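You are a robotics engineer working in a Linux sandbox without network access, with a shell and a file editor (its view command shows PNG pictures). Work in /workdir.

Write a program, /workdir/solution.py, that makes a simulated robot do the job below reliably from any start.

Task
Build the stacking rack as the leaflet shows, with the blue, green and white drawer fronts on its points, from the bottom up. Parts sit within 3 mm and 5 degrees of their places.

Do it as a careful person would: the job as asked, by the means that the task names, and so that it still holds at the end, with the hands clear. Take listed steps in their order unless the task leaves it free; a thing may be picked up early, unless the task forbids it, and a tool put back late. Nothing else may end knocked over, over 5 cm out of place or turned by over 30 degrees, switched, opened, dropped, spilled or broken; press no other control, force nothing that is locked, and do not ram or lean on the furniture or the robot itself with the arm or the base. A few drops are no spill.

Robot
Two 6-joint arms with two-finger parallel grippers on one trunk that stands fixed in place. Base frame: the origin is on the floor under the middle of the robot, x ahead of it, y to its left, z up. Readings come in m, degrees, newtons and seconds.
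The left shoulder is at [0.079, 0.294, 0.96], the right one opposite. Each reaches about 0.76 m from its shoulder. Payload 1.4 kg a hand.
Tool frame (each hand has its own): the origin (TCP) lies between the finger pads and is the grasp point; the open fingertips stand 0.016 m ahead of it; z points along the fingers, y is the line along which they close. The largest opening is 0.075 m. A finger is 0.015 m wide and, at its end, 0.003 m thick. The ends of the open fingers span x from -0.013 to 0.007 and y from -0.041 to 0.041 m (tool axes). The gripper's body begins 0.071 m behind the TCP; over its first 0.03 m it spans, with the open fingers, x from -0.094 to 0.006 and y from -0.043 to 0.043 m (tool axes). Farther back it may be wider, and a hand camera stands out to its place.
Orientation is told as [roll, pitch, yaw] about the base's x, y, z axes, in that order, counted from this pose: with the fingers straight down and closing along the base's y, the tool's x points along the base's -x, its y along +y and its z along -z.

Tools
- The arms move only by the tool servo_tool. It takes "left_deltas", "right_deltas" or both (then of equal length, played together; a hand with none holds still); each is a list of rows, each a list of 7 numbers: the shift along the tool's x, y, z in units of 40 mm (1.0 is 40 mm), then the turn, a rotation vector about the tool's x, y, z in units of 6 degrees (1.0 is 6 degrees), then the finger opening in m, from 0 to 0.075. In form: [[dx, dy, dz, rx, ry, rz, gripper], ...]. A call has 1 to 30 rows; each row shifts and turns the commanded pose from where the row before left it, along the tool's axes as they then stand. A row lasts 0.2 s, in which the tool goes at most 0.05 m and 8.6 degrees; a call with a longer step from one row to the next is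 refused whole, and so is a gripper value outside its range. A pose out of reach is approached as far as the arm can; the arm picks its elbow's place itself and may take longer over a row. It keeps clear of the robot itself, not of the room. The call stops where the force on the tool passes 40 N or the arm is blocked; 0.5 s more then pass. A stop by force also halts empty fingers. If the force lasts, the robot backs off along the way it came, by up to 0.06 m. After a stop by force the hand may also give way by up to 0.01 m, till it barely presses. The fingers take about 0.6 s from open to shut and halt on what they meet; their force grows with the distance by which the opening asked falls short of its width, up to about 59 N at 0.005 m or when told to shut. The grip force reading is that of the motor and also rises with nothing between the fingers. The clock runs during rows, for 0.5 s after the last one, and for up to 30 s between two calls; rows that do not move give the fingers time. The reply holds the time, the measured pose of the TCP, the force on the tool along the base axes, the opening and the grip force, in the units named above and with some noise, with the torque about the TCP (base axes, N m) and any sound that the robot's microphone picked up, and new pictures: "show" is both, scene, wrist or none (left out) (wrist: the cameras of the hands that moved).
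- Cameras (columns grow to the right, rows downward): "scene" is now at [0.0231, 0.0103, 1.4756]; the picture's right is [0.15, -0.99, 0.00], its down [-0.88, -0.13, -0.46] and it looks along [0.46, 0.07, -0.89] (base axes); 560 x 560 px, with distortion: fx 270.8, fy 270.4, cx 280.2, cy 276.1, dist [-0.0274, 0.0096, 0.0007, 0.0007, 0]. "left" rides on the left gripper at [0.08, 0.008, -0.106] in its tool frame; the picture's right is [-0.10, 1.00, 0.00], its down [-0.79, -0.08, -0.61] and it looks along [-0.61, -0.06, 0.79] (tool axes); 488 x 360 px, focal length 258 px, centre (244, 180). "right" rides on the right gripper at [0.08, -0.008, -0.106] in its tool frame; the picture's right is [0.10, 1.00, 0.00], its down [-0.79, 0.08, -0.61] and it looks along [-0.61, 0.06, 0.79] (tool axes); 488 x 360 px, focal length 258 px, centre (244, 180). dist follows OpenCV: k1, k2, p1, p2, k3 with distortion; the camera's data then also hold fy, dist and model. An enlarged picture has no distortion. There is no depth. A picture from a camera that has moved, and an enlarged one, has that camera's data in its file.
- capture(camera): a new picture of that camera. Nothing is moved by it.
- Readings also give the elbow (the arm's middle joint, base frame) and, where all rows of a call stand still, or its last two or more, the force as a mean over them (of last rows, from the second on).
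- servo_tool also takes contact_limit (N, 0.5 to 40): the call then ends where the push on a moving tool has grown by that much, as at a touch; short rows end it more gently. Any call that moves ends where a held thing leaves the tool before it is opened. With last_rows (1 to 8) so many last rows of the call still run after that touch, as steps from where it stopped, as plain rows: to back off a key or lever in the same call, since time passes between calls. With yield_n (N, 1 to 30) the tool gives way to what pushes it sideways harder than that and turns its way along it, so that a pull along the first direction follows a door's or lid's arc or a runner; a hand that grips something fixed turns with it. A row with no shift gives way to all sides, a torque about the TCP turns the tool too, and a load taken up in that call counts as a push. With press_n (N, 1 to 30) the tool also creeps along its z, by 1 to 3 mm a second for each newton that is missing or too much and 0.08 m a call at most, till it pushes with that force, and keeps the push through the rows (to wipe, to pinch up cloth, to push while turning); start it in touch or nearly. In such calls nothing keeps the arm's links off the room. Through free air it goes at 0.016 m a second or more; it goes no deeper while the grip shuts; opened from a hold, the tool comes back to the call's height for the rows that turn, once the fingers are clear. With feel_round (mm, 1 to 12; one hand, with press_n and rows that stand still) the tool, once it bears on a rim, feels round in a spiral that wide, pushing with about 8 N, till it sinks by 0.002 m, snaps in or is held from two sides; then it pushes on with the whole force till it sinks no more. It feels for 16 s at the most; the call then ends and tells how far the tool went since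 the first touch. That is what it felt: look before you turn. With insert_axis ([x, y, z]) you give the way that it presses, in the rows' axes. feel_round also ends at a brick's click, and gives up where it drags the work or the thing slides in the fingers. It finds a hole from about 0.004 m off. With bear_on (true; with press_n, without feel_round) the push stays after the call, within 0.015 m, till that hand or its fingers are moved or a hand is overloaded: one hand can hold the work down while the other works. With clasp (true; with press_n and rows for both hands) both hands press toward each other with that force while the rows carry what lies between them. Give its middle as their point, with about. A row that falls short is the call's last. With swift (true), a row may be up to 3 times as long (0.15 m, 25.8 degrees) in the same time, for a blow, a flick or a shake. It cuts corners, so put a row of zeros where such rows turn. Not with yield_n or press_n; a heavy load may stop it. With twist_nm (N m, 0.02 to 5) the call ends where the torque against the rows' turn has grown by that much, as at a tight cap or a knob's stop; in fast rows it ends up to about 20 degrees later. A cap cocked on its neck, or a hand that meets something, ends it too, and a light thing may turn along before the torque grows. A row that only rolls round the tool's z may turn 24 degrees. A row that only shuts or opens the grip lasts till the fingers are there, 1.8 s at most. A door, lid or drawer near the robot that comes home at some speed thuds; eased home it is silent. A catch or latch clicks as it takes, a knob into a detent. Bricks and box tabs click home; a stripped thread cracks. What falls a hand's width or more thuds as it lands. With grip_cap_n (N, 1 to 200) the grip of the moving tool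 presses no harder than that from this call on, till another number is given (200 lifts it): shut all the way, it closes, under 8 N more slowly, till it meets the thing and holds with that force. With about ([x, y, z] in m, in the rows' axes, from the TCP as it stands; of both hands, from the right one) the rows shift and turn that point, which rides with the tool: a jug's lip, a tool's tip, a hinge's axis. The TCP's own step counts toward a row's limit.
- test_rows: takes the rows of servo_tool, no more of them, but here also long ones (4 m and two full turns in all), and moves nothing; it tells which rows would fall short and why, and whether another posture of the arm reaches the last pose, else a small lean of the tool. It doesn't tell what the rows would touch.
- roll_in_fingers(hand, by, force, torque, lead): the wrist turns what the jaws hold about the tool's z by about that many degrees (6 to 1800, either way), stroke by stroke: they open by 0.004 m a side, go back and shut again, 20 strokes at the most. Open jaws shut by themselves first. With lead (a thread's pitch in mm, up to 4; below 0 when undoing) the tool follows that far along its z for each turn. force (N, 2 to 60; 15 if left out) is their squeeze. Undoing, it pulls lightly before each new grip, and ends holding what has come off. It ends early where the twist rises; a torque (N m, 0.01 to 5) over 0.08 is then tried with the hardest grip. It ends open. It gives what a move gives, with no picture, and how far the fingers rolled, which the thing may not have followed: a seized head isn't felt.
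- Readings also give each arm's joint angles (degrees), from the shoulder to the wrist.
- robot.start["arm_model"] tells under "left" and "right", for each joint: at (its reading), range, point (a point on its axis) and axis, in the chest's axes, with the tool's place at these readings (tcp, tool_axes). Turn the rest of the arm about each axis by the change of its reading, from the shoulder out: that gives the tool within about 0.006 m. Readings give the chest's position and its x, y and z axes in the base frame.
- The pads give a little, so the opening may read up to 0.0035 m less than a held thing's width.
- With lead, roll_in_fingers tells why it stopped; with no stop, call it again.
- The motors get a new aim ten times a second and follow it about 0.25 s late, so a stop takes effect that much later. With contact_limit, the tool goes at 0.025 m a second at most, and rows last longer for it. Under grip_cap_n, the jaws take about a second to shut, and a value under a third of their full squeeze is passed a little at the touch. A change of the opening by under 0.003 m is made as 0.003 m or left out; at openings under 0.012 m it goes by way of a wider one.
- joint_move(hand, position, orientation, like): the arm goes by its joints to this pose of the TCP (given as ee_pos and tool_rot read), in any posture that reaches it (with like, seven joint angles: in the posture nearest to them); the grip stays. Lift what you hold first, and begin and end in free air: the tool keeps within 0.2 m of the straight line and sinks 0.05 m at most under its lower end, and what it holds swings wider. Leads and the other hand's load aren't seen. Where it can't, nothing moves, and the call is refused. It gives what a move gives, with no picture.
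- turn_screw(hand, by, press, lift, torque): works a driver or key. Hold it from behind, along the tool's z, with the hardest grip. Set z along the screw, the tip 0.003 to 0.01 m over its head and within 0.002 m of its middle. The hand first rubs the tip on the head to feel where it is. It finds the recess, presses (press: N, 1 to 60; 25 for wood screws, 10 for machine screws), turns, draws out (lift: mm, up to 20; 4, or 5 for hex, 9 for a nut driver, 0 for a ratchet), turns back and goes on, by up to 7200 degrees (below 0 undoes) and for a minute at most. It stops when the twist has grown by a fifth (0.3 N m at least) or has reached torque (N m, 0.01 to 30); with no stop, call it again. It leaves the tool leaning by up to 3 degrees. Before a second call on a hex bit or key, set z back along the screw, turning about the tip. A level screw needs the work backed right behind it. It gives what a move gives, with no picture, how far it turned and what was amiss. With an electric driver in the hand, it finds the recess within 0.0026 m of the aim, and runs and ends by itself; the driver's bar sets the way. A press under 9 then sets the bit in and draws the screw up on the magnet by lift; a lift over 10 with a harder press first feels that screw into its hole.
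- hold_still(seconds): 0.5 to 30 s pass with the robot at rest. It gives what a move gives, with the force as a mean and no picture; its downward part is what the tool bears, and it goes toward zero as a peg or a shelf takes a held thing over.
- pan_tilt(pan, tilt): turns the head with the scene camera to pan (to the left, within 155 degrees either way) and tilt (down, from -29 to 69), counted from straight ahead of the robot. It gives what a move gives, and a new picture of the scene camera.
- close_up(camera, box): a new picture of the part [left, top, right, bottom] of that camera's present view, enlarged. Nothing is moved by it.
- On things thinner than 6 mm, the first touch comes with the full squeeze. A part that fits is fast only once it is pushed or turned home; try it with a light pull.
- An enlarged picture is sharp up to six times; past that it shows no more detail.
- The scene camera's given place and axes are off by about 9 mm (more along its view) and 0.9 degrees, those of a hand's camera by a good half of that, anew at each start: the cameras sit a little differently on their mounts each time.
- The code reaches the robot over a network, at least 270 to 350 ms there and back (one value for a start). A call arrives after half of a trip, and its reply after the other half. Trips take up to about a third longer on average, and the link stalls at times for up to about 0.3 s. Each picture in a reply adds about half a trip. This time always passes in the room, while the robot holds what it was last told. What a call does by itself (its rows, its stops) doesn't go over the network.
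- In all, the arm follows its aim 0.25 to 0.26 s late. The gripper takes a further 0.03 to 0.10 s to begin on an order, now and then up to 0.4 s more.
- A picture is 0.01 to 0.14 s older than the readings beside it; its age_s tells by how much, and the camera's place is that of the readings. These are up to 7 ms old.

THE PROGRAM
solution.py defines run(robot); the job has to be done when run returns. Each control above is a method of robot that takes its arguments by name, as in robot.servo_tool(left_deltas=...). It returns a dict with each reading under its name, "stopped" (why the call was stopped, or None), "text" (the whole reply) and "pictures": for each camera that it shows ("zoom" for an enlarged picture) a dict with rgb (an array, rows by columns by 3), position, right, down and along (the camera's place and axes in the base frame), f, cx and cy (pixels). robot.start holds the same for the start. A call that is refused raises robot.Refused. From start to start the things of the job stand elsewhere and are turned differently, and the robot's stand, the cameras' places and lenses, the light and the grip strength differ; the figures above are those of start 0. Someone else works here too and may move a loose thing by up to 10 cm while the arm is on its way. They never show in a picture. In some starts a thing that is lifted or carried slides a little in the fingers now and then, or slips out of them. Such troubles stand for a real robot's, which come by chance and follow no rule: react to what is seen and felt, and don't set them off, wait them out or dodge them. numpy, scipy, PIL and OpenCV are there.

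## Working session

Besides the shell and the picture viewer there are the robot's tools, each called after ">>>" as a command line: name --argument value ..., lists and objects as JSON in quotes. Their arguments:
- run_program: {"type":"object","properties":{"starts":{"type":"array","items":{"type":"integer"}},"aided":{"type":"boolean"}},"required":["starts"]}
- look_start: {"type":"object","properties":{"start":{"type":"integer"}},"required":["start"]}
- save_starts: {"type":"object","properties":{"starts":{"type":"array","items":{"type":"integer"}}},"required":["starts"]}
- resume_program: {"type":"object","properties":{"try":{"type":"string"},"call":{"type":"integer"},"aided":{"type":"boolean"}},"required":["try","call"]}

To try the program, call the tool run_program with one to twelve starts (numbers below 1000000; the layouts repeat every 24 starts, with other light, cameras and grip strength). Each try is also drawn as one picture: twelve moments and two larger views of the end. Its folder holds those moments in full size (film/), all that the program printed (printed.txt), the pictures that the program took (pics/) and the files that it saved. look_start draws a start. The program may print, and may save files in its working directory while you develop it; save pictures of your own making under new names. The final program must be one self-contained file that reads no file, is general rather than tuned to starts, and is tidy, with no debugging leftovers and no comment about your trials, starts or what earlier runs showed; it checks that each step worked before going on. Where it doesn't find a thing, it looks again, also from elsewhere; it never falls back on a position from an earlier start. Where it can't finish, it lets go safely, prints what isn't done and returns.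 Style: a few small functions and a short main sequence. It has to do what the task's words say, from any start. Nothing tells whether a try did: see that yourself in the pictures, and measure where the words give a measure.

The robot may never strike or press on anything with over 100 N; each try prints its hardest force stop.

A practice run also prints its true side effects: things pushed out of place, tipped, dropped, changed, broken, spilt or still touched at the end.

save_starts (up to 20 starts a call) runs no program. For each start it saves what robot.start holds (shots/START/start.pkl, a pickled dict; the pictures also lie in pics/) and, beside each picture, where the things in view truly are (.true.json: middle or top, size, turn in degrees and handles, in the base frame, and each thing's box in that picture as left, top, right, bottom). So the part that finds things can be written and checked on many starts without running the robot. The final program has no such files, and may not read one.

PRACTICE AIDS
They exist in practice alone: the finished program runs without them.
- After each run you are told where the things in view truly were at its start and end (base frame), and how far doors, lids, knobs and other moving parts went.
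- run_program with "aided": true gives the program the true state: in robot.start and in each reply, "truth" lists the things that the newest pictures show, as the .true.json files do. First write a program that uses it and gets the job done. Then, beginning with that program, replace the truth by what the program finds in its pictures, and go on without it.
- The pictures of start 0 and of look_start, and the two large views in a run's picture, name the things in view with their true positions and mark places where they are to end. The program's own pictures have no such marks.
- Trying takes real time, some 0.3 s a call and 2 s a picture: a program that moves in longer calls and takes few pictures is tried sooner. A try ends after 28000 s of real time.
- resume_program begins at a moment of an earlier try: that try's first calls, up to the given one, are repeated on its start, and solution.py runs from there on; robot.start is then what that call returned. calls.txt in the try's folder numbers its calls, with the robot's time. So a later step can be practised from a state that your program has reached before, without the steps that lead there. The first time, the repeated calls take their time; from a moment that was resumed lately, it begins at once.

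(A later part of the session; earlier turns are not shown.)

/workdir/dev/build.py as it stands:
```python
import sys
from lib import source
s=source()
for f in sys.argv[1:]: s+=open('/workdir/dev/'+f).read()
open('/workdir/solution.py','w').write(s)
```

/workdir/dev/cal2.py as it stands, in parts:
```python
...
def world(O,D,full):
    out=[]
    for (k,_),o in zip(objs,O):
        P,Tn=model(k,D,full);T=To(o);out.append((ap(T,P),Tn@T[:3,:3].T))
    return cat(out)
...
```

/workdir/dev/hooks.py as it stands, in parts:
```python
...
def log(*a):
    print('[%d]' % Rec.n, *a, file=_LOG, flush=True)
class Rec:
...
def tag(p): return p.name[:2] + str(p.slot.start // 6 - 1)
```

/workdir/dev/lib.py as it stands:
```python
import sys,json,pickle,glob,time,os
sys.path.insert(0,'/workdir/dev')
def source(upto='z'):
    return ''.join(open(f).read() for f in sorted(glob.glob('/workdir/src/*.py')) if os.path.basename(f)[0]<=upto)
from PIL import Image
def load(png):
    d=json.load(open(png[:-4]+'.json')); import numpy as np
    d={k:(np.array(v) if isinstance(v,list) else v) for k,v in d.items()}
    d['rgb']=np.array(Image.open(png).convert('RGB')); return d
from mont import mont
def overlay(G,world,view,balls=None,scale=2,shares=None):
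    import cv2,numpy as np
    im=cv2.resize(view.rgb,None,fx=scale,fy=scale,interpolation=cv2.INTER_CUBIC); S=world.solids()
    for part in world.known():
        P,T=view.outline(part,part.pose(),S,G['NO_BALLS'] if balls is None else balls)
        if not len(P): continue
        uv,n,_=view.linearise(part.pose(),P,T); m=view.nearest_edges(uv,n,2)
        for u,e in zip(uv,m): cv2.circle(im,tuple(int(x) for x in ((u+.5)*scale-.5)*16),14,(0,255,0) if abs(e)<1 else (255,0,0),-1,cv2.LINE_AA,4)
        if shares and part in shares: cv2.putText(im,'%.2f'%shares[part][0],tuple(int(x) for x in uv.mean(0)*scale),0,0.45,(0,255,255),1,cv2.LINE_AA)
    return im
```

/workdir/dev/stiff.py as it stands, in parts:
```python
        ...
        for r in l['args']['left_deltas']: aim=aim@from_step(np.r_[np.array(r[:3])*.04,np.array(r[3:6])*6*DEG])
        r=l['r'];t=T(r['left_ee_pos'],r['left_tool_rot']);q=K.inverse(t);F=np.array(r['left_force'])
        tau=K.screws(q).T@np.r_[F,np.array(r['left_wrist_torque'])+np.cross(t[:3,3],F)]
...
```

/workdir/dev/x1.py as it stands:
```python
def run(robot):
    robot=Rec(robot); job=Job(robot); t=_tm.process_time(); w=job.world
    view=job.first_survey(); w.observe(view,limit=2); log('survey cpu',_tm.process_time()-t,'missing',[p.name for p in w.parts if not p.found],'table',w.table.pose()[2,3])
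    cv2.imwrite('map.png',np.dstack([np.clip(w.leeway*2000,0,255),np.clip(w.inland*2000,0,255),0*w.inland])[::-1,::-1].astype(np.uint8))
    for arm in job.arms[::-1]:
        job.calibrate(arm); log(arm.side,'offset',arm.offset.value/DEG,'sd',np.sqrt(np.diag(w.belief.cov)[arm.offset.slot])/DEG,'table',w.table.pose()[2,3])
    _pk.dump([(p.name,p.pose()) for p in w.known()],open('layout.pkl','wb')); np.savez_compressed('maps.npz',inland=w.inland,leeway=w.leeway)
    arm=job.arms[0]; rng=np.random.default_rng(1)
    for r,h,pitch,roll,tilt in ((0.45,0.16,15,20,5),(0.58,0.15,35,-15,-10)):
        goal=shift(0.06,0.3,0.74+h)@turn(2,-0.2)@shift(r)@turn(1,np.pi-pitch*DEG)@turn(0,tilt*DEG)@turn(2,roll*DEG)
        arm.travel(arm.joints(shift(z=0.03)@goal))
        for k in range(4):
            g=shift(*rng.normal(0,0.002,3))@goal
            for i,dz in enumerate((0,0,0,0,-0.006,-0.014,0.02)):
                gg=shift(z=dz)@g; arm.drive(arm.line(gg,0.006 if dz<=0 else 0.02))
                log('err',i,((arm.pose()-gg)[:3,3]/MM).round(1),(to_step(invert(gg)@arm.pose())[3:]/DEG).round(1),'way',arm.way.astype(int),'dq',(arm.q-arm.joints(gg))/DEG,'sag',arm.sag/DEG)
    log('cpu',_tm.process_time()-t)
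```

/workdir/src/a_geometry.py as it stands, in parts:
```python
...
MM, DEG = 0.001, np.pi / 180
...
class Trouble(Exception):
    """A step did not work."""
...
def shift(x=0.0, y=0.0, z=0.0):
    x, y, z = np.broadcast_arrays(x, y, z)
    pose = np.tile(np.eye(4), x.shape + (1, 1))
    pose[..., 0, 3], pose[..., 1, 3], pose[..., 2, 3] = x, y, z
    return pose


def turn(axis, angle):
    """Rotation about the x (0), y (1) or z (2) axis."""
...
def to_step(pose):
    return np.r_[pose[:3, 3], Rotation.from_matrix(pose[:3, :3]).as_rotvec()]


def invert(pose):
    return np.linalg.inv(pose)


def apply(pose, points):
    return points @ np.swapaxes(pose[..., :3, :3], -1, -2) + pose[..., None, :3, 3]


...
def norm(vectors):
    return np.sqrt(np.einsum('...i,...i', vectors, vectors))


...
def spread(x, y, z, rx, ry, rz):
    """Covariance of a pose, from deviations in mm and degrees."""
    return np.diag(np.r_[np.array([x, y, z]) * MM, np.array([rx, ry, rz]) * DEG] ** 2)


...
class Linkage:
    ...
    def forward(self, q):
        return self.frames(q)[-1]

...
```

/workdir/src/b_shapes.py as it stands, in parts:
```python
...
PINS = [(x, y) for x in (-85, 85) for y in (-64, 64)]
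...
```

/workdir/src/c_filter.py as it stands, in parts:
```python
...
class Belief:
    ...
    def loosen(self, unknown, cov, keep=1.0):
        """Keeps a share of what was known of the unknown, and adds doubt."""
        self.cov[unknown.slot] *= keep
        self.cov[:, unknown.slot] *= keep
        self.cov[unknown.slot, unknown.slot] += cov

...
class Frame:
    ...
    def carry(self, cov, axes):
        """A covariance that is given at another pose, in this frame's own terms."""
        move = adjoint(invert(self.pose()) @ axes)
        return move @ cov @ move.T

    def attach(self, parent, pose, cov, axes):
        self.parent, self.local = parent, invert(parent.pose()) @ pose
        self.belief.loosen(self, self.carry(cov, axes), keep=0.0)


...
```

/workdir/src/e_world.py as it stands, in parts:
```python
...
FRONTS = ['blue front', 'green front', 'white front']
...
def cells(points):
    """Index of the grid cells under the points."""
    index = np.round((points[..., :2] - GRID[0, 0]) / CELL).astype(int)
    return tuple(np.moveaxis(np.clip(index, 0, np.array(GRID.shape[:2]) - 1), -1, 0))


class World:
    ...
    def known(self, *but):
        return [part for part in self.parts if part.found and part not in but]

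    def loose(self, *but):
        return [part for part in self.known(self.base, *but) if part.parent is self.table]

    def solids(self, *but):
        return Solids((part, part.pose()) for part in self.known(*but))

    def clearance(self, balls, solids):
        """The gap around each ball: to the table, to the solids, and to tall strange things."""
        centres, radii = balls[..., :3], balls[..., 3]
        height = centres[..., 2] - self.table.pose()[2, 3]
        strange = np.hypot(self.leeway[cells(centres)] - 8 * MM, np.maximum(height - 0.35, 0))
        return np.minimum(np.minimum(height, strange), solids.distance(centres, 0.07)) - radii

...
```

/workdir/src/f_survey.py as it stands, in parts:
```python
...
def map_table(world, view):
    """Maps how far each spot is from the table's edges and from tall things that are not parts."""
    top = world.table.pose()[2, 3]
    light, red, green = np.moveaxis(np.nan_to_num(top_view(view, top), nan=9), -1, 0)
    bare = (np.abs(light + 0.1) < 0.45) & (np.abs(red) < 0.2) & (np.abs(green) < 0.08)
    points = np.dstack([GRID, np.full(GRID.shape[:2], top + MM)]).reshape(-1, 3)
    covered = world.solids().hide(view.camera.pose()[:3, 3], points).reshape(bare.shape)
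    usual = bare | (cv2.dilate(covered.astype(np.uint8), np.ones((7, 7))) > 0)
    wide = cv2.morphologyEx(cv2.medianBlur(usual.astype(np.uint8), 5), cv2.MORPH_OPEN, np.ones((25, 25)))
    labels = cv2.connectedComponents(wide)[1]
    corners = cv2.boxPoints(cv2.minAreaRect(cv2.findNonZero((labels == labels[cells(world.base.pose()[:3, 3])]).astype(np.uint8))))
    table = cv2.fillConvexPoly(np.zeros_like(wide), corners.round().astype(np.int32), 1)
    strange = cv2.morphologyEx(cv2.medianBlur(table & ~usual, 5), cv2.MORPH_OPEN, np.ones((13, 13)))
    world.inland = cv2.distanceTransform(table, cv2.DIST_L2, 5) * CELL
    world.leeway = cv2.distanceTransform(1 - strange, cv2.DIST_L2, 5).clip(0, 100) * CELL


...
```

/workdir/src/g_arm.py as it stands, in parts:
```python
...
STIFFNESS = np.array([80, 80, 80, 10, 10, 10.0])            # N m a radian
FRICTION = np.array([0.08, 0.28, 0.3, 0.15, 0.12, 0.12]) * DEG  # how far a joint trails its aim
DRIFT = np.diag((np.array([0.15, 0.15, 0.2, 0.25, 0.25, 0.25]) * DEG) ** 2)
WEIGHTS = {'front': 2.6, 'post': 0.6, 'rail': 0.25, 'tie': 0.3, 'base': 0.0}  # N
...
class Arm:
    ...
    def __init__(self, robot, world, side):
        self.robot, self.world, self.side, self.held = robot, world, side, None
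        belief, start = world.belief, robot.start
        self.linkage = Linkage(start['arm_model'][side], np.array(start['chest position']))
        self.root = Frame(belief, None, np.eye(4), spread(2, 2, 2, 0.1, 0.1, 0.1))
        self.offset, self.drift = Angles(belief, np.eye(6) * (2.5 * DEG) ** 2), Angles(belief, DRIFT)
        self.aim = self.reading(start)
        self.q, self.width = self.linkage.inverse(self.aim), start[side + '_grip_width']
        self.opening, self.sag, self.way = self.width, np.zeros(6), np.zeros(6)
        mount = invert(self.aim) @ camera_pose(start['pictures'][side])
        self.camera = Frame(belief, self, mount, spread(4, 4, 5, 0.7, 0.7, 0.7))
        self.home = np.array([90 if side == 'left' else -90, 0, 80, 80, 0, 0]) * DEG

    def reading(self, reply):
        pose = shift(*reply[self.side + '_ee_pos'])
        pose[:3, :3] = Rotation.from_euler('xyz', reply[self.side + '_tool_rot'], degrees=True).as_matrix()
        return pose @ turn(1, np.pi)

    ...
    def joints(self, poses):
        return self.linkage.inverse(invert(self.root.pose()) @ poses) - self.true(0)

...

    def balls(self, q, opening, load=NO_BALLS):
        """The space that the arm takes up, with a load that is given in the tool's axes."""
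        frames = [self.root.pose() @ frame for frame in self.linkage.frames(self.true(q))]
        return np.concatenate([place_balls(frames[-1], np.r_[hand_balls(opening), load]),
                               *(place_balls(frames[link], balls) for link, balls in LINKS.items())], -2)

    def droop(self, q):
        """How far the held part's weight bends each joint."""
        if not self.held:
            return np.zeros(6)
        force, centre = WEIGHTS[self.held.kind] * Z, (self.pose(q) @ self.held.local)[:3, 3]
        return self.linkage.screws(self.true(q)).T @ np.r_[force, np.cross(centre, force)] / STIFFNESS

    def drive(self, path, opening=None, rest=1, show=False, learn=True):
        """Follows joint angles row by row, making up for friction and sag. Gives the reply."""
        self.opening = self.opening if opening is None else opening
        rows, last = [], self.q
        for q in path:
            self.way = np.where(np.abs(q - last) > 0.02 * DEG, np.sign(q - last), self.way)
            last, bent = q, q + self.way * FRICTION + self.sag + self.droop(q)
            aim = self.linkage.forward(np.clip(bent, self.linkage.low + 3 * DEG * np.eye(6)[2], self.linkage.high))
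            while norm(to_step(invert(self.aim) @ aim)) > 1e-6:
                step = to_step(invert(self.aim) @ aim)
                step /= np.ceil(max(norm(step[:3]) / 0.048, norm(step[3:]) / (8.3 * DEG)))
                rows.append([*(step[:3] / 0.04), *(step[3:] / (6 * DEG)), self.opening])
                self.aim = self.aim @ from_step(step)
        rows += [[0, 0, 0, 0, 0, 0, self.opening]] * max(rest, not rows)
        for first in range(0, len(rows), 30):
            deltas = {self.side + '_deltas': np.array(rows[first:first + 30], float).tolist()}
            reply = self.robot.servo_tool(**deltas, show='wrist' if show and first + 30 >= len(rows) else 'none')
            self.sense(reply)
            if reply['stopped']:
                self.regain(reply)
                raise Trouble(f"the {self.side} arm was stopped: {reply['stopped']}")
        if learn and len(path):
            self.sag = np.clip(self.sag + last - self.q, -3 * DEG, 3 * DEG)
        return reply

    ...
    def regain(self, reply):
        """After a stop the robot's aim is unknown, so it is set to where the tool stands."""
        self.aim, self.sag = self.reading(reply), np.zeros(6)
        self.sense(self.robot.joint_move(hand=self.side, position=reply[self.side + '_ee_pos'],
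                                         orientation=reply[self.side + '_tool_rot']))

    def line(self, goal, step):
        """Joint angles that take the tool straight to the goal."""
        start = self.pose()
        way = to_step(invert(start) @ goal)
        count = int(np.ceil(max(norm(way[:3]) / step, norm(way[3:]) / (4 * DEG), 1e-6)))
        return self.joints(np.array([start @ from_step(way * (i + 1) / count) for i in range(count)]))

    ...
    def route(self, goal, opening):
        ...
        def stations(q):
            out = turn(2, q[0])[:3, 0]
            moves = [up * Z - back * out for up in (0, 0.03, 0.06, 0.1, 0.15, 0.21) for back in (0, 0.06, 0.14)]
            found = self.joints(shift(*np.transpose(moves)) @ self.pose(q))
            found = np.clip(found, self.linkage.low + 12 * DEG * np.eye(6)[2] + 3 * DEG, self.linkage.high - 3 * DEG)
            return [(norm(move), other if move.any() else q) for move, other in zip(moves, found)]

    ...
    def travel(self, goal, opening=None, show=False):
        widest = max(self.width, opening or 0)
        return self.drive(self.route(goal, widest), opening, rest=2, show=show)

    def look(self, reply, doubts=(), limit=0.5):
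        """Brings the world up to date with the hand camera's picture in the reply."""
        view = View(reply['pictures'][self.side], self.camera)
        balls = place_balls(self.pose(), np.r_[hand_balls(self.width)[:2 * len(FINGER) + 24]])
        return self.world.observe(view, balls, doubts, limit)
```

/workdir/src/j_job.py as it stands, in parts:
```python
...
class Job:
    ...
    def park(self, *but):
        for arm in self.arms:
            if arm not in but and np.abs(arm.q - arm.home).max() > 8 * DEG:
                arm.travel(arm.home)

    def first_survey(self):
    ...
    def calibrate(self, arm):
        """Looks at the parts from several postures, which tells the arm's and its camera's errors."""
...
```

View /workdir/v/a.png

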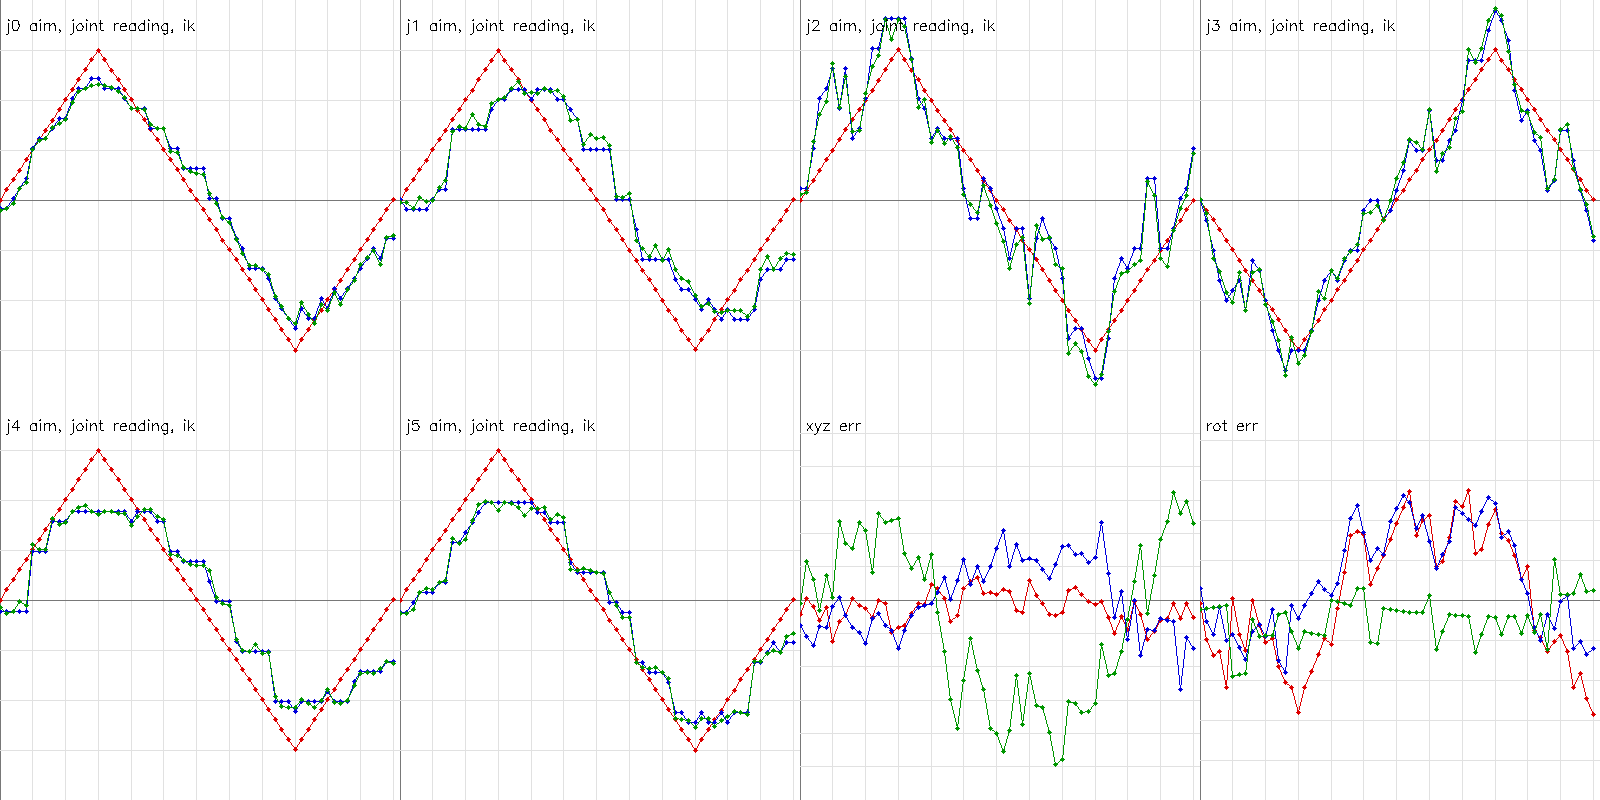

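```bash
cd /workdir; python3 - <<'E'
s=open('src/f_survey.py').read()
a=s.index("    labels = cv2.connectedComponents(wide)[1]"); b=s.index("    world.inland = ")
s=s[:a]+'''    labels = cv2.connectedComponents(wide)[1]
    wide = (labels == labels[cells(world.base.pose()[:3, 3])]).astype(np.uint8)
    corners = cv2.boxPoints(cv2.minAreaRect(cv2.findNonZero(wide))).round().astype(np.int32)
    table = cv2.fillConvexPoly(np.zeros_like(wide), corners, 1) & np.maximum.accumulate(wide)
    strange = cv2.morphologyEx(cv2.medianBlur(table & ~usual, 5), cv2.MORPH_OPEN, np.ones((13, 13)))
'''+s[b:]
open('src/f_survey.py','w').write(s)

s=open('src/g_arm.py').read()
s=s.replace('''FRICTION = np.array([0.08, 0.28, 0.3, 0.15, 0.12, 0.12]) * DEG  # how far a joint trails its aim
''','''SHAKE = np.outer([0.8, -0.62, 0.46, -0.32, 0.2, -0.1, 0], [1, 0, 0, 0, 1, 1]) * DEG  # frees joints from friction
''')
s=s.replace("self.opening, self.sag, self.way = self.width, np.zeros(6), np.zeros(6)","self.opening, self.lag = self.width, np.zeros(6)")
a=s.index("    def drive("); b=s.index("            while norm(to_step(invert(self.aim)")
s=s[:a]+'''    def drive(self, path, opening=None, rest=1, show=False):
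        """Follows joint angles row by row, making up for lag and load. Gives the reply."""
        self.opening = self.opening if opening is None else opening
        rows = []
        for q in path:
            aim = self.linkage.forward(self.allowed(q + self.lag + self.droop(q), 0.3 * DEG))
'''+s[b:]
s=s.replace('''        if learn and len(path):
            self.sag = np.clip(self.sag + last - self.q, -3 * DEG, 3 * DEG)
''','')
s=s.replace("self.aim, self.sag = self.reading(reply), np.zeros(6)","self.aim = self.reading(reply)")
s=s.replace('''    def balls(self''','''    def allowed(self, q, margin):
        return np.clip(q, self.linkage.low + margin + 8 * DEG * np.eye(6)[2], self.linkage.high - margin)

    def balls(self''')
s=s.replace('''            found = self.joints(shift(*np.transpose(moves)) @ self.pose(q))
            found = np.clip(found, self.linkage.low + 12 * DEG * np.eye(6)[2] + 3 * DEG, self.linkage.high - 3 * DEG)
''','''            found = self.allowed(self.joints(shift(*np.transpose(moves)) @ self.pose(q)), 3 * DEG)
''')
a=s.index("    def look(")
s=s[:a]+'''    def hover(self, goal, learning):
        """Comes down on the goal from just above it, and learns by how much the joints lag."""
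        down = self.joints(shift(z=np.linspace(8 * MM, 0, len(SHAKE))) @ goal)
        reply = self.drive(np.r_[self.line(shift(z=8 * MM) @ goal, 0.025), down + SHAKE], show=True)
        self.lag = np.clip(self.lag + learning * (down[-1] - self.q), -3 * DEG, 3 * DEG)
        return reply

    def plumb(self, goal, start, end, step, show=False):
        """Moves upright between two heights over the goal."""
        heights = np.linspace(start, end, 1 + int(np.ceil(abs(end - start) / step)))[1:]
        return self.drive(self.joints(shift(z=heights) @ goal), show=show)

    def rise(self, height):
        """Goes straight up, slowly at first, as far as the joints allow."""
        heights = np.r_[3, 6, 10, 15, 21, 28, np.arange(40, 200, 15)] * MM
        path = self.joints(shift(z=heights[heights <= height + MM]) @ self.pose())
        return self.drive(self.allowed(path, 2 * DEG), rest=2, show=True)

    def grip(self, opening, show=False):
        return self.drive([], opening, rest=3, show=show)

'''+s[a:]
open('src/g_arm.py','w').write(s)
E
cat > src/h_plan.py <<'E'


# ---------------------------------------------------------------- grips and steps

class Grips:
    """The ways to hold a kind of part: tool poses in its axes, widths, and how awkward each is."""

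    def __init__(self, rows, symmetry):
        self.poses, self.widths, self.costs = (np.array(column) for column in zip(*rows))
        self.turns = turn(2, np.arange(symmetry) * 2 * np.pi / symmetry)


def grip_row(x, y, floor, heading, pitch, width, cost=0.0, by_tip=False):
    """A grip at (x, y) with the fingertips at the floor's height; by_tip puts the tips there, not the TCP."""
    tool = turn(1, np.pi - pitch * DEG)
    tips = apply(tool, np.array([[6.5, 0, 16], [-5, 0, 16], [0, 0, 16]]))
    lead = by_tip * tips[0 if pitch > 15 else 2, 0]
    pose = shift(x * MM, y * MM, (floor - tips[:, 2].min()) * MM) @ turn(2, heading * DEG) @ shift(-lead * MM) @ tool
    return pose, width * MM, cost + 0.6 * ((pitch - 15) / 40) ** 2


PITCHES = (-40, -25, -10, 0, 10, 18, 26, 34, 42, 48, 54)
GRIPS = {
    'base': Grips([grip_row(x, y, 23, heading, pitch, 10) for x, y in PINS[:2] for heading in range(0, 360, 20)
                   for pitch in (0, 15, 30, 42, 52)], 2),
    'rail': Grips([*(grip_row(x, 0, 2.5, 0, pitch, 26, (x / 35) ** 2, True) for x in (-66, -45, -20, 0, 20, 45)
                     for pitch in PITCHES),
                   *(grip_row(-28, 0, 12.5, heading, pitch, 11, 4.0, True) for heading in range(-120, 121, 15)
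                     for pitch in (20, 35, 45, 54))], 2),
    'tie': Grips([grip_row(x, 0, 4, 0, pitch, 25, ((x + 20) / 40) ** 2, True) for x in (-75, -45, -20, 5, 30)
                  for pitch in PITCHES], 2),
    'post': Grips([grip_row(0, 0, 35, 0, pitch, 22) for pitch in PITCHES], 24),
    'front': Grips([grip_row(0, 0, 22, heading, pitch, 22) for heading in range(0, 180, 15) for pitch in PITCHES[2:]], 2),
}
GAPE = 14 * MM


class Step:
    """One part's place on the rack: its seat in the base's axes, and the pins that it slides onto."""

    def __init__(self, name, x, y, z, heading=0, pins=(), depth=0, drop=0, gape=GAPE):
        self.name, self.seat = name, shift(x * MM, y * MM, z * MM) @ turn(2, heading * DEG)
        self.pins, self.depth, self.drop, self.gape = pins, depth * MM, drop * MM, gape
        self.part = None


def leaflet():
    """The steps in the leaflet's order, in groups whose own order is free."""
    groups, z, top = [], 18, 48
    for front in FRONTS:
        groups.append([Step('rail', x, 0, z, 90, [(x, -64), (x, 64)], top - z) for x in (-85, 85)])
        groups.append([Step(front, 0, 0, z + 22)])
        if front != FRONTS[-1]:
            groups.append([Step('post', x, y, z + 10, 0, [(x, y)], top - z - 10) for x, y in PINS])
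            z, top = z + 72, z + 100
    return [*groups, [Step('tie', 0, y, z + 10, 0, [(-85, y), (85, y)], top - z - 10, 13, 4 * MM) for y in (-64, 64)]]


def grip_costs(arms, part, pose, solids=None, rise=0.02, gape=GAPE, useful=None):
    """How awkward each arm, turn of the part and grip is at the pose; infinite where it can't be."""
    grips, costs = GRIPS[part.kind], []
    tools = pose[..., None, None, :, :] @ grips.turns[:, None] @ grips.poses
    for i, arm in enumerate(arms):
        q = arm.joints(tools)
        room = np.minimum(arm.room(q), arm.room(arm.joints(shift(z=rise) @ tools)) + 2 * DEG)
        cost = np.where(room > 4 * DEG, 2 * np.exp(-np.abs(room) / (6 * DEG)), np.inf)
        if useful is not None:
            cost[..., ~useful[i]] = np.inf
        for width in np.unique(grips.widths) if solids else ():
            chosen = np.isfinite(cost) & (grips.widths == width)
            cost[chosen] += crowding(arm, q[chosen], width + gape, solids)
        costs.append(cost)
    return np.stack(costs, -3)


def crowding(arm, q, opening, solids):
    """A cost for each posture that grows as things come near the arm; infinite if they are too near."""
    balls = arm.balls(q, opening)
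    far = norm(balls[..., :3] - arm.pose(q)[:, None, :3, 3])
    gaps = arm.world.clearance(balls, solids) - np.clip(0.06 * far - 2 * MM, 0, 0.012)
    cost = 12 * (balls[..., 3] * np.exp(-np.abs(gaps) / (5 * MM))).sum(1)
    return np.where(gaps.min(1, initial=1) > 0, cost, np.inf)
E
cat > src/i_hands.py <<'E'


# ---------------------------------------------------------------- taking and putting

NUDGED = spread(6, 6, 0.2, 0.1, 0.1, 4)
SLID = spread(6, 1.5, 6, 2, 7, 3)


def in_sight(part, shares):
    return shares.get(part, (0, 0))[0] > 0.45


def approach(arm, tool, height, opening=None):
    """Travels to a place well above the tool pose, and takes a picture there."""
    return arm.travel(arm.allowed(arm.joints(shift(z=height) @ tool), 3 * DEG), opening, show=True)


def reach_for(arm, part, grip, width):
    """Brings the open fingers round the part."""
    def look(reply):
        if not in_sight(part, arm.look(reply, {part: part.carry(NUDGED, upright(part.pose()))})):
            part.found = False
            raise Trouble(f'the {part.name} is not where it was')

    def miss():
        return (arm.pose() - part.pose() @ grip)[:3, 3]

    look(approach(arm, part.pose() @ grip, 0.07, width + GAPE))
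    for learning in (1.0, 0.6, 0.5, 0.5):
        look(arm.hover(shift(z=0.022) @ part.pose() @ grip, learning))
        if learning < 1 and norm(miss()[:2]) < 1.5 * MM or norm(miss() - 0.022 * Z) < 1.5 * MM:
            break
    arm.plumb(part.pose() @ grip, 0.022, 0, 6 * MM)
    extra = 0.0
    for _ in range(3):
        if miss()[2] < 1.2 * MM:
            break
        extra += 0.8 * miss()[2]
        arm.plumb(part.pose() @ grip, 0, -extra, 0.01)


def upright(pose):
    return shift(*pose[:3, 3])


def take(arm, part, grip, width):
    """Grips the part, lifts it, and checks how it sits in the fingers."""
    reach_for(arm, part, grip, width)
    sits = invert(arm.pose()) @ part.pose()
    arm.grip(0.0)
    if not width - 6 * MM < arm.width < width + 4 * MM:
        raise Trouble(f'the fingers missed the {part.name}')
    sits[1, 3] = invert(grip)[1, 3]
    part.attach(arm, arm.pose() @ sits, spread(1.5, 0.7, 1.5, 1, 1.5, 1.5), arm.pose())
    arm.held = part
    check_hold(arm, arm.rise(0.04))


def check_hold(arm, reply):
    """Looks at the held part, which may have slid, and at everything else in sight."""
    part = arm.held
    arm.world.belief.loosen(part, part.carry(spread(0.3, 0.05, 0.3, 0.05, 0.3, 0.1), arm.pose()))
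    shares = arm.look(reply, {part: part.carry(SLID, arm.pose())})
    if arm.width < 3 * MM or not in_sight(part, shares):
        raise Trouble(f'the {part.name} has slipped')


def best_turn(arm, seat, rise, gape):
    """Of the held part's equal poses at the seat, the one that suits the arm best."""
    part = arm.held
    turns = GRIPS[part.kind].turns
    tools = seat @ turns @ invert(part.local)
    q = arm.joints(tools)
    room = np.minimum(arm.room(q), arm.room(arm.joints(shift(z=rise) @ tools)) + 2 * DEG)
    costs = np.where(room > 2 * DEG, 2 * np.exp(-np.abs(room) / (6 * DEG)), np.inf)
    costs += np.minimum(crowding(arm, q, arm.width + gape, arm.world.solids(part)), 20)
    if not np.isfinite(costs.min()):
        raise Trouble(f'the {part.name} cannot be brought to its place as it is held')
    return turns[costs.argmin()]


def misfit(part, seat):
    """How far the part's ends are from the seat: sideways, and the least and the most in height."""
    half = part.solids[0, 3]
    ends = np.array([[-half, 0, 0], [half, 0, 0]]) * 0.8
    misses = apply(part.pose(), ends) - apply(seat, ends)
    return norm(misses[:, :2]).max(), misses[:, 2].min(), misses[:, 2].max()


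def put(arm, find_seat, depth=0.0, drop=0.0, gape=GAPE, tolerance=1.0 * MM):
    """Lowers the held part onto its seat; the last depth is on pins, the last drop it slides by itself."""
    part, above = arm.held, depth + 6 * MM
    twist = best_turn(arm, shift(z=drop) @ find_seat(), above - drop, gape)

    def seat():
        return find_seat() @ twist

    def tool():
        return seat() @ invert(part.local)

    check_hold(arm, approach(arm, tool(), above + 0.03))
    for _ in range(4):
        for learning in (1.0, 0.6, 0.5, 0.4, 0.4, 0.4):
            check_hold(arm, arm.hover(shift(z=above) @ tool(), learning))
            if learning < 1 and misfit(part, seat())[0] < tolerance:
                break
        check_hold(arm, arm.plumb(tool(), above, drop - (0 if drop else 2.5 * MM), 3 * MM, show=True))
        if misfit(part, seat())[2] < max(depth - 5 * MM, drop + 2.5 * MM):
            return seat()
        check_hold(arm, arm.rise(0.01))
    raise Trouble(f'the {part.name} does not go home')


def release(arm, parent, pose, cov, gape=GAPE):
    """Opens the fingers and draws them up; the part is then expected at the pose."""
    part = arm.held
    arm.grip(arm.width + gape + 2 * MM)
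    arm.held = None
    part.attach(parent, pose, cov, upright(pose))
    return arm.rise(0.055)
E
cat >> src/j_job.py <<'E'

    def seat(self, step):
        """The step's seat, shifted to where its pins truly stand."""
        pose = self.world.base.pose()
        seat = step.seat
        if step.pins:
            tips = np.array([self.tips[pin]()[:2] for pin in step.pins])
            seat = shift(*(tips.mean(0) - seat[:2, 3])) @ seat
            if len(tips) == 2:
                along = invert(seat)[:2, :2] @ (tips[1] - tips[0])
                seat = seat @ turn(2, np.arctan(along[1] / along[0]))
        return pose @ seat
E
cat > dev/x3.py <<'E'
_mis=misfit
def misfit(part,seat):
    r=_mis(part,seat); d=to_step(invert(seat)@part.pose()); log('  misfit',(np.array(r)/MM).round(1),(d/[MM,MM,MM,DEG,DEG,DEG]).round(1),'F',Rec.me.last.get('left_force')); return r
def run(robot):
    robot=Rec(robot); job=Job(robot); w=job.world
    view=job.first_survey(); log('missing',[p.name for p in w.parts if not p.found])
    for arm in job.arms[::-1]: job.calibrate(arm)
    _pk.dump([(p.name,p.pose()) for p in w.known()],open('layout.pkl','wb')); np.savez_compressed('maps.npz',inland=w.inland,leeway=w.leeway)
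    job.tips={p:(lambda p=p:np.array([*p,48])*MM) for p in PINS}
    for group in leaflet()[:4]:
        for step in sorted(group,key=lambda s:-(w.base.pose()@s.seat)[0,3]):
            best=(np.inf,)
            for part in w.loose():
                if part.name!=step.name: continue
                a=grip_costs(job.arms,part,part.pose(),w.solids()); b=grip_costs(job.arms,part,job.seat(step),w.solids(part),step.depth+0.014)
                c=a+b.min(1,keepdims=True)+GRIPS[part.kind].costs; i=np.unravel_index(c.argmin(),c.shape)
                if c[i]<best[0]: best=(c[i],part,i)
            if not np.isfinite(best[0]): log('no way for',step.name); continue
            _,part,(a,t,g)=best; G=GRIPS[part.kind]; arm=job.arms[a]; log('TAKE',tag(part),arm.side,best[0],g)
            job.park(arm)
            take(arm,part,G.turns[t]@G.poses[g],G.widths[g]); log('width',arm.width)
            seat=put(arm,lambda:job.seat(step),step.depth)
            r=release(arm,w.base,seat,spread(0.7,0.7,0.7,0.5,0.5,0.5)); arm.look(r,{part:spread(2,2,6,2,2,2)})
            log('PLACED',tag(part),(to_step(invert(w.base.pose()@step.seat)@part.pose())/[MM,MM,MM,DEG,DEG,DEG]).round(1))
            if part.kind=='post': job.tips[step.pins[0]]=lambda part=part:apply(part.local,np.array([[0,0,.09]]))[0]
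E
cd dev; python3 build.py hooks.py x3.py
```

```text
(no output)
```

>>> run_program --starts '[48,55]' --aided true

```text
start 48: the program crashed; ended at 427 s after 147 calls; force stops 0; side effects: dry rail is still touched; picture: runs/013_start48/film.png
truly, at the start (base frame, m): rack base middle [0.588, 0.299, 0.764], turned -93.0 degrees; pointed rail middle [0.446, 0.032, 0.751], turned 77.0 degrees; pointed rail middle [0.564, -0.056, 0.751], turned -94.0 degrees; blue slab front middle [0.524, 0.576, 0.761], turned -86.0 degrees; rack post middle [0.37, -0.079, 0.785], turned -122.0 degrees; rack post middle [0.426, -0.054, 0.785], turned -61.0 degrees; rack post middle [0.517, -0.158, 0.785], turned -93.0 degrees; rack post middle [0.627, -0.151, 0.785], turned -101.0 degrees; pointed rail middle [0.486, 0.101, 0.751], turned -90.0 degrees; pointed rail middle [0.446, -0.306, 0.751], turned 77.0 degrees; green slab front middle [0.655, 0.57, 0.761], turned -84.0 degrees; rack post middle [0.404, -0.131, 0.785], turned -107.0 degrees; rack post middle [0.465, -0.166, 0.785], turned -115.0 degrees; rack post middle [0.507, -0.206, 0.785], turned -89.0 degrees; rack post middle [0.653, -0.212, 0.785], turned -54.0 degrees; pointed rail middle [0.765, 0.176, 0.751], turned 44.0 degrees
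truly, at the end (base frame, m): rack base middle [0.588, 0.299, 0.764], turned -93.0 degrees; pointed rail middle [0.584, 0.214, 0.771], turned 87.0 degrees; pointed rail middle [0.594, 0.384, 0.845], turned -93.0 degrees; blue slab front middle [0.588, 0.299, 0.803], turned -93.0 degrees; rack post middle [0.517, -0.158, 0.785], turned -93.0 degrees; rack post middle [0.627, -0.151, 0.785], turned -101.0 degrees; pointed rail middle [0.446, -0.306, 0.751], turned 77.0 degrees; green slab front middle [0.655, 0.57, 0.761], turned -84.0 degrees; rack post middle [0.52, 0.218, 0.817], turned -72.0 degrees; rack post middle [0.507, -0.206, 0.785], turned -89.0 degrees; rack post middle [0.653, -0.212, 0.785], turned -54.0 degrees; pointed rail middle [0.765, 0.176, 0.751], turned 44.0 degrees; pointed rail middle [0.648, 0.058, 0.751], turned -1.0 degrees; white slab front middle [0.392, 0.597, 0.761], turned -89.0 degrees; tie bar middle [0.373, 0.261, 0.746], turned -98.0 degrees; tie bar middle [0.447, 0.238, 0.746], turned -98.0 degrees
Traceback (most recent call last):
  File "solution.py", line 1171, in run
    take(arm,part,G.turns[t]@G.poses[g],G.widths[g]); log('width',arm.width)
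    ~~~~^^^^^^^^^^^^^^^^^^^^^^^^^^^^^^^^^^^^^^^^^^^^
  File "solution.py", line 995, in take
    raise Trouble(f'the fingers missed the {part.name}')
<run_path>.Trouble: the fingers missed the rail

start 55: the program crashed; ended at 0 s after 1 calls; force stops 0; side effects: none; picture: runs/013_start55/film.png
truly, at the start (base frame, m): rack base middle [0.498, 0.26, 0.764], turned 88.0 degrees; pointed rail middle [0.313, 0.093, 0.751], turned -5.0 degrees; pointed rail middle [0.375, 0.05, 0.751], turned 2.0 degrees; blue slab front middle [0.472, 0.613, 0.761], turned -91.0 degrees; rack post middle [0.325, -0.106, 0.785], turned -80.0 degrees; rack post middle [0.371, -0.072, 0.785], turned -82.0 degrees; rack post middle [0.482, -0.099, 0.785], turned -104.0 degrees; rack post middle [0.524, -0.096, 0.785], turned -80.0 degrees; pointed rail middle [0.442, 0.04, 0.751], turned 0.0 degrees; pointed rail middle [0.477, -0.228, 0.751], turned 97.0 degrees; green slab front middle [0.591, 0.658, 0.761], turned -89.0 degrees; rack post middle [0.38, -0.15, 0.785], turned -98.0 degrees; rack post middle [0.316, -0.174, 0.785], turned -101.0 degrees; rack post middle [0.593, -0.072, 0.785], turned -103.0 degrees; rack post middle [0.502, -0.161, 0.785], turned -106.0 degrees; pointed rail middle [0.554, 0.059, 0.751], turned -116.0 degrees
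truly, at the end (base frame, m): rack base middle [0.498, 0.26, 0.764], turned 88.0 degrees; pointed rail middle [0.313, 0.093, 0.751], turned -5.0 degrees; pointed rail middle [0.375, 0.05, 0.751], turned 2.0 degrees; blue slab front middle [0.472, 0.613, 0.761], turned -91.0 degrees; rack post middle [0.325, -0.106, 0.785], turned -80.0 degrees; rack post middle [0.371, -0.072, 0.785], turned -82.0 degrees; rack post middle [0.482, -0.099, 0.785], turned -104.0 degrees; rack post middle [0.524, -0.096, 0.785], turned -80.0 degrees; pointed rail middle [0.442, 0.04, 0.751], turned 0.0 degrees; pointed rail middle [0.477, -0.228, 0.751], turned 97.0 degrees; green slab front middle [0.591, 0.658, 0.761], turned -89.0 degrees; rack post middle [0.38, -0.15, 0.785], turned -98.0 degrees; rack post middle [0.316, -0.174, 0.785], turned -101.0 degrees; rack post middle [0.593, -0.072, 0.785], turned -103.0 degrees; rack post middle [0.502, -0.161, 0.785], turned -106.0 degrees; pointed rail middle [0.554, 0.059, 0.751], turned -116.0 degrees
Traceback (most recent call last):
  File "solution.py", line 1156, in run
    view=job.first_survey(); log('missing',[p.name for p in w.parts if not p.found])
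  File "solution.py", line 1084, in first_survey
    self.park()
    ~~~~~~~~~^^
  File "solution.py", line 1081, in park
    arm.travel(arm.home)
    ~~~~~~~~~~^^^^^^^^^^
  File "solution.py", line 834, in travel
    return self.drive(self.route(goal, widest), opening, rest=2, show=show)
           ~~~~~~~~~~^^^^^^^^^^^^^^^^^^^^^^^^^^^^^^^^^^^^^^^^^^^^^^^^^^^^^^
  File "solution.py", line 772, in drive
    reply = self.robot.servo_tool(**deltas, show='wrist' if show and first + 30 >= len(rows) else 'none')
  File "solution.py", line 1136, in f
    r = getattr(s._r, name)(**k); Rec.n += 1; s._save(name, k, r); s.last = r
Refused: 0.0751 is not a number from 0 to 0.075
```

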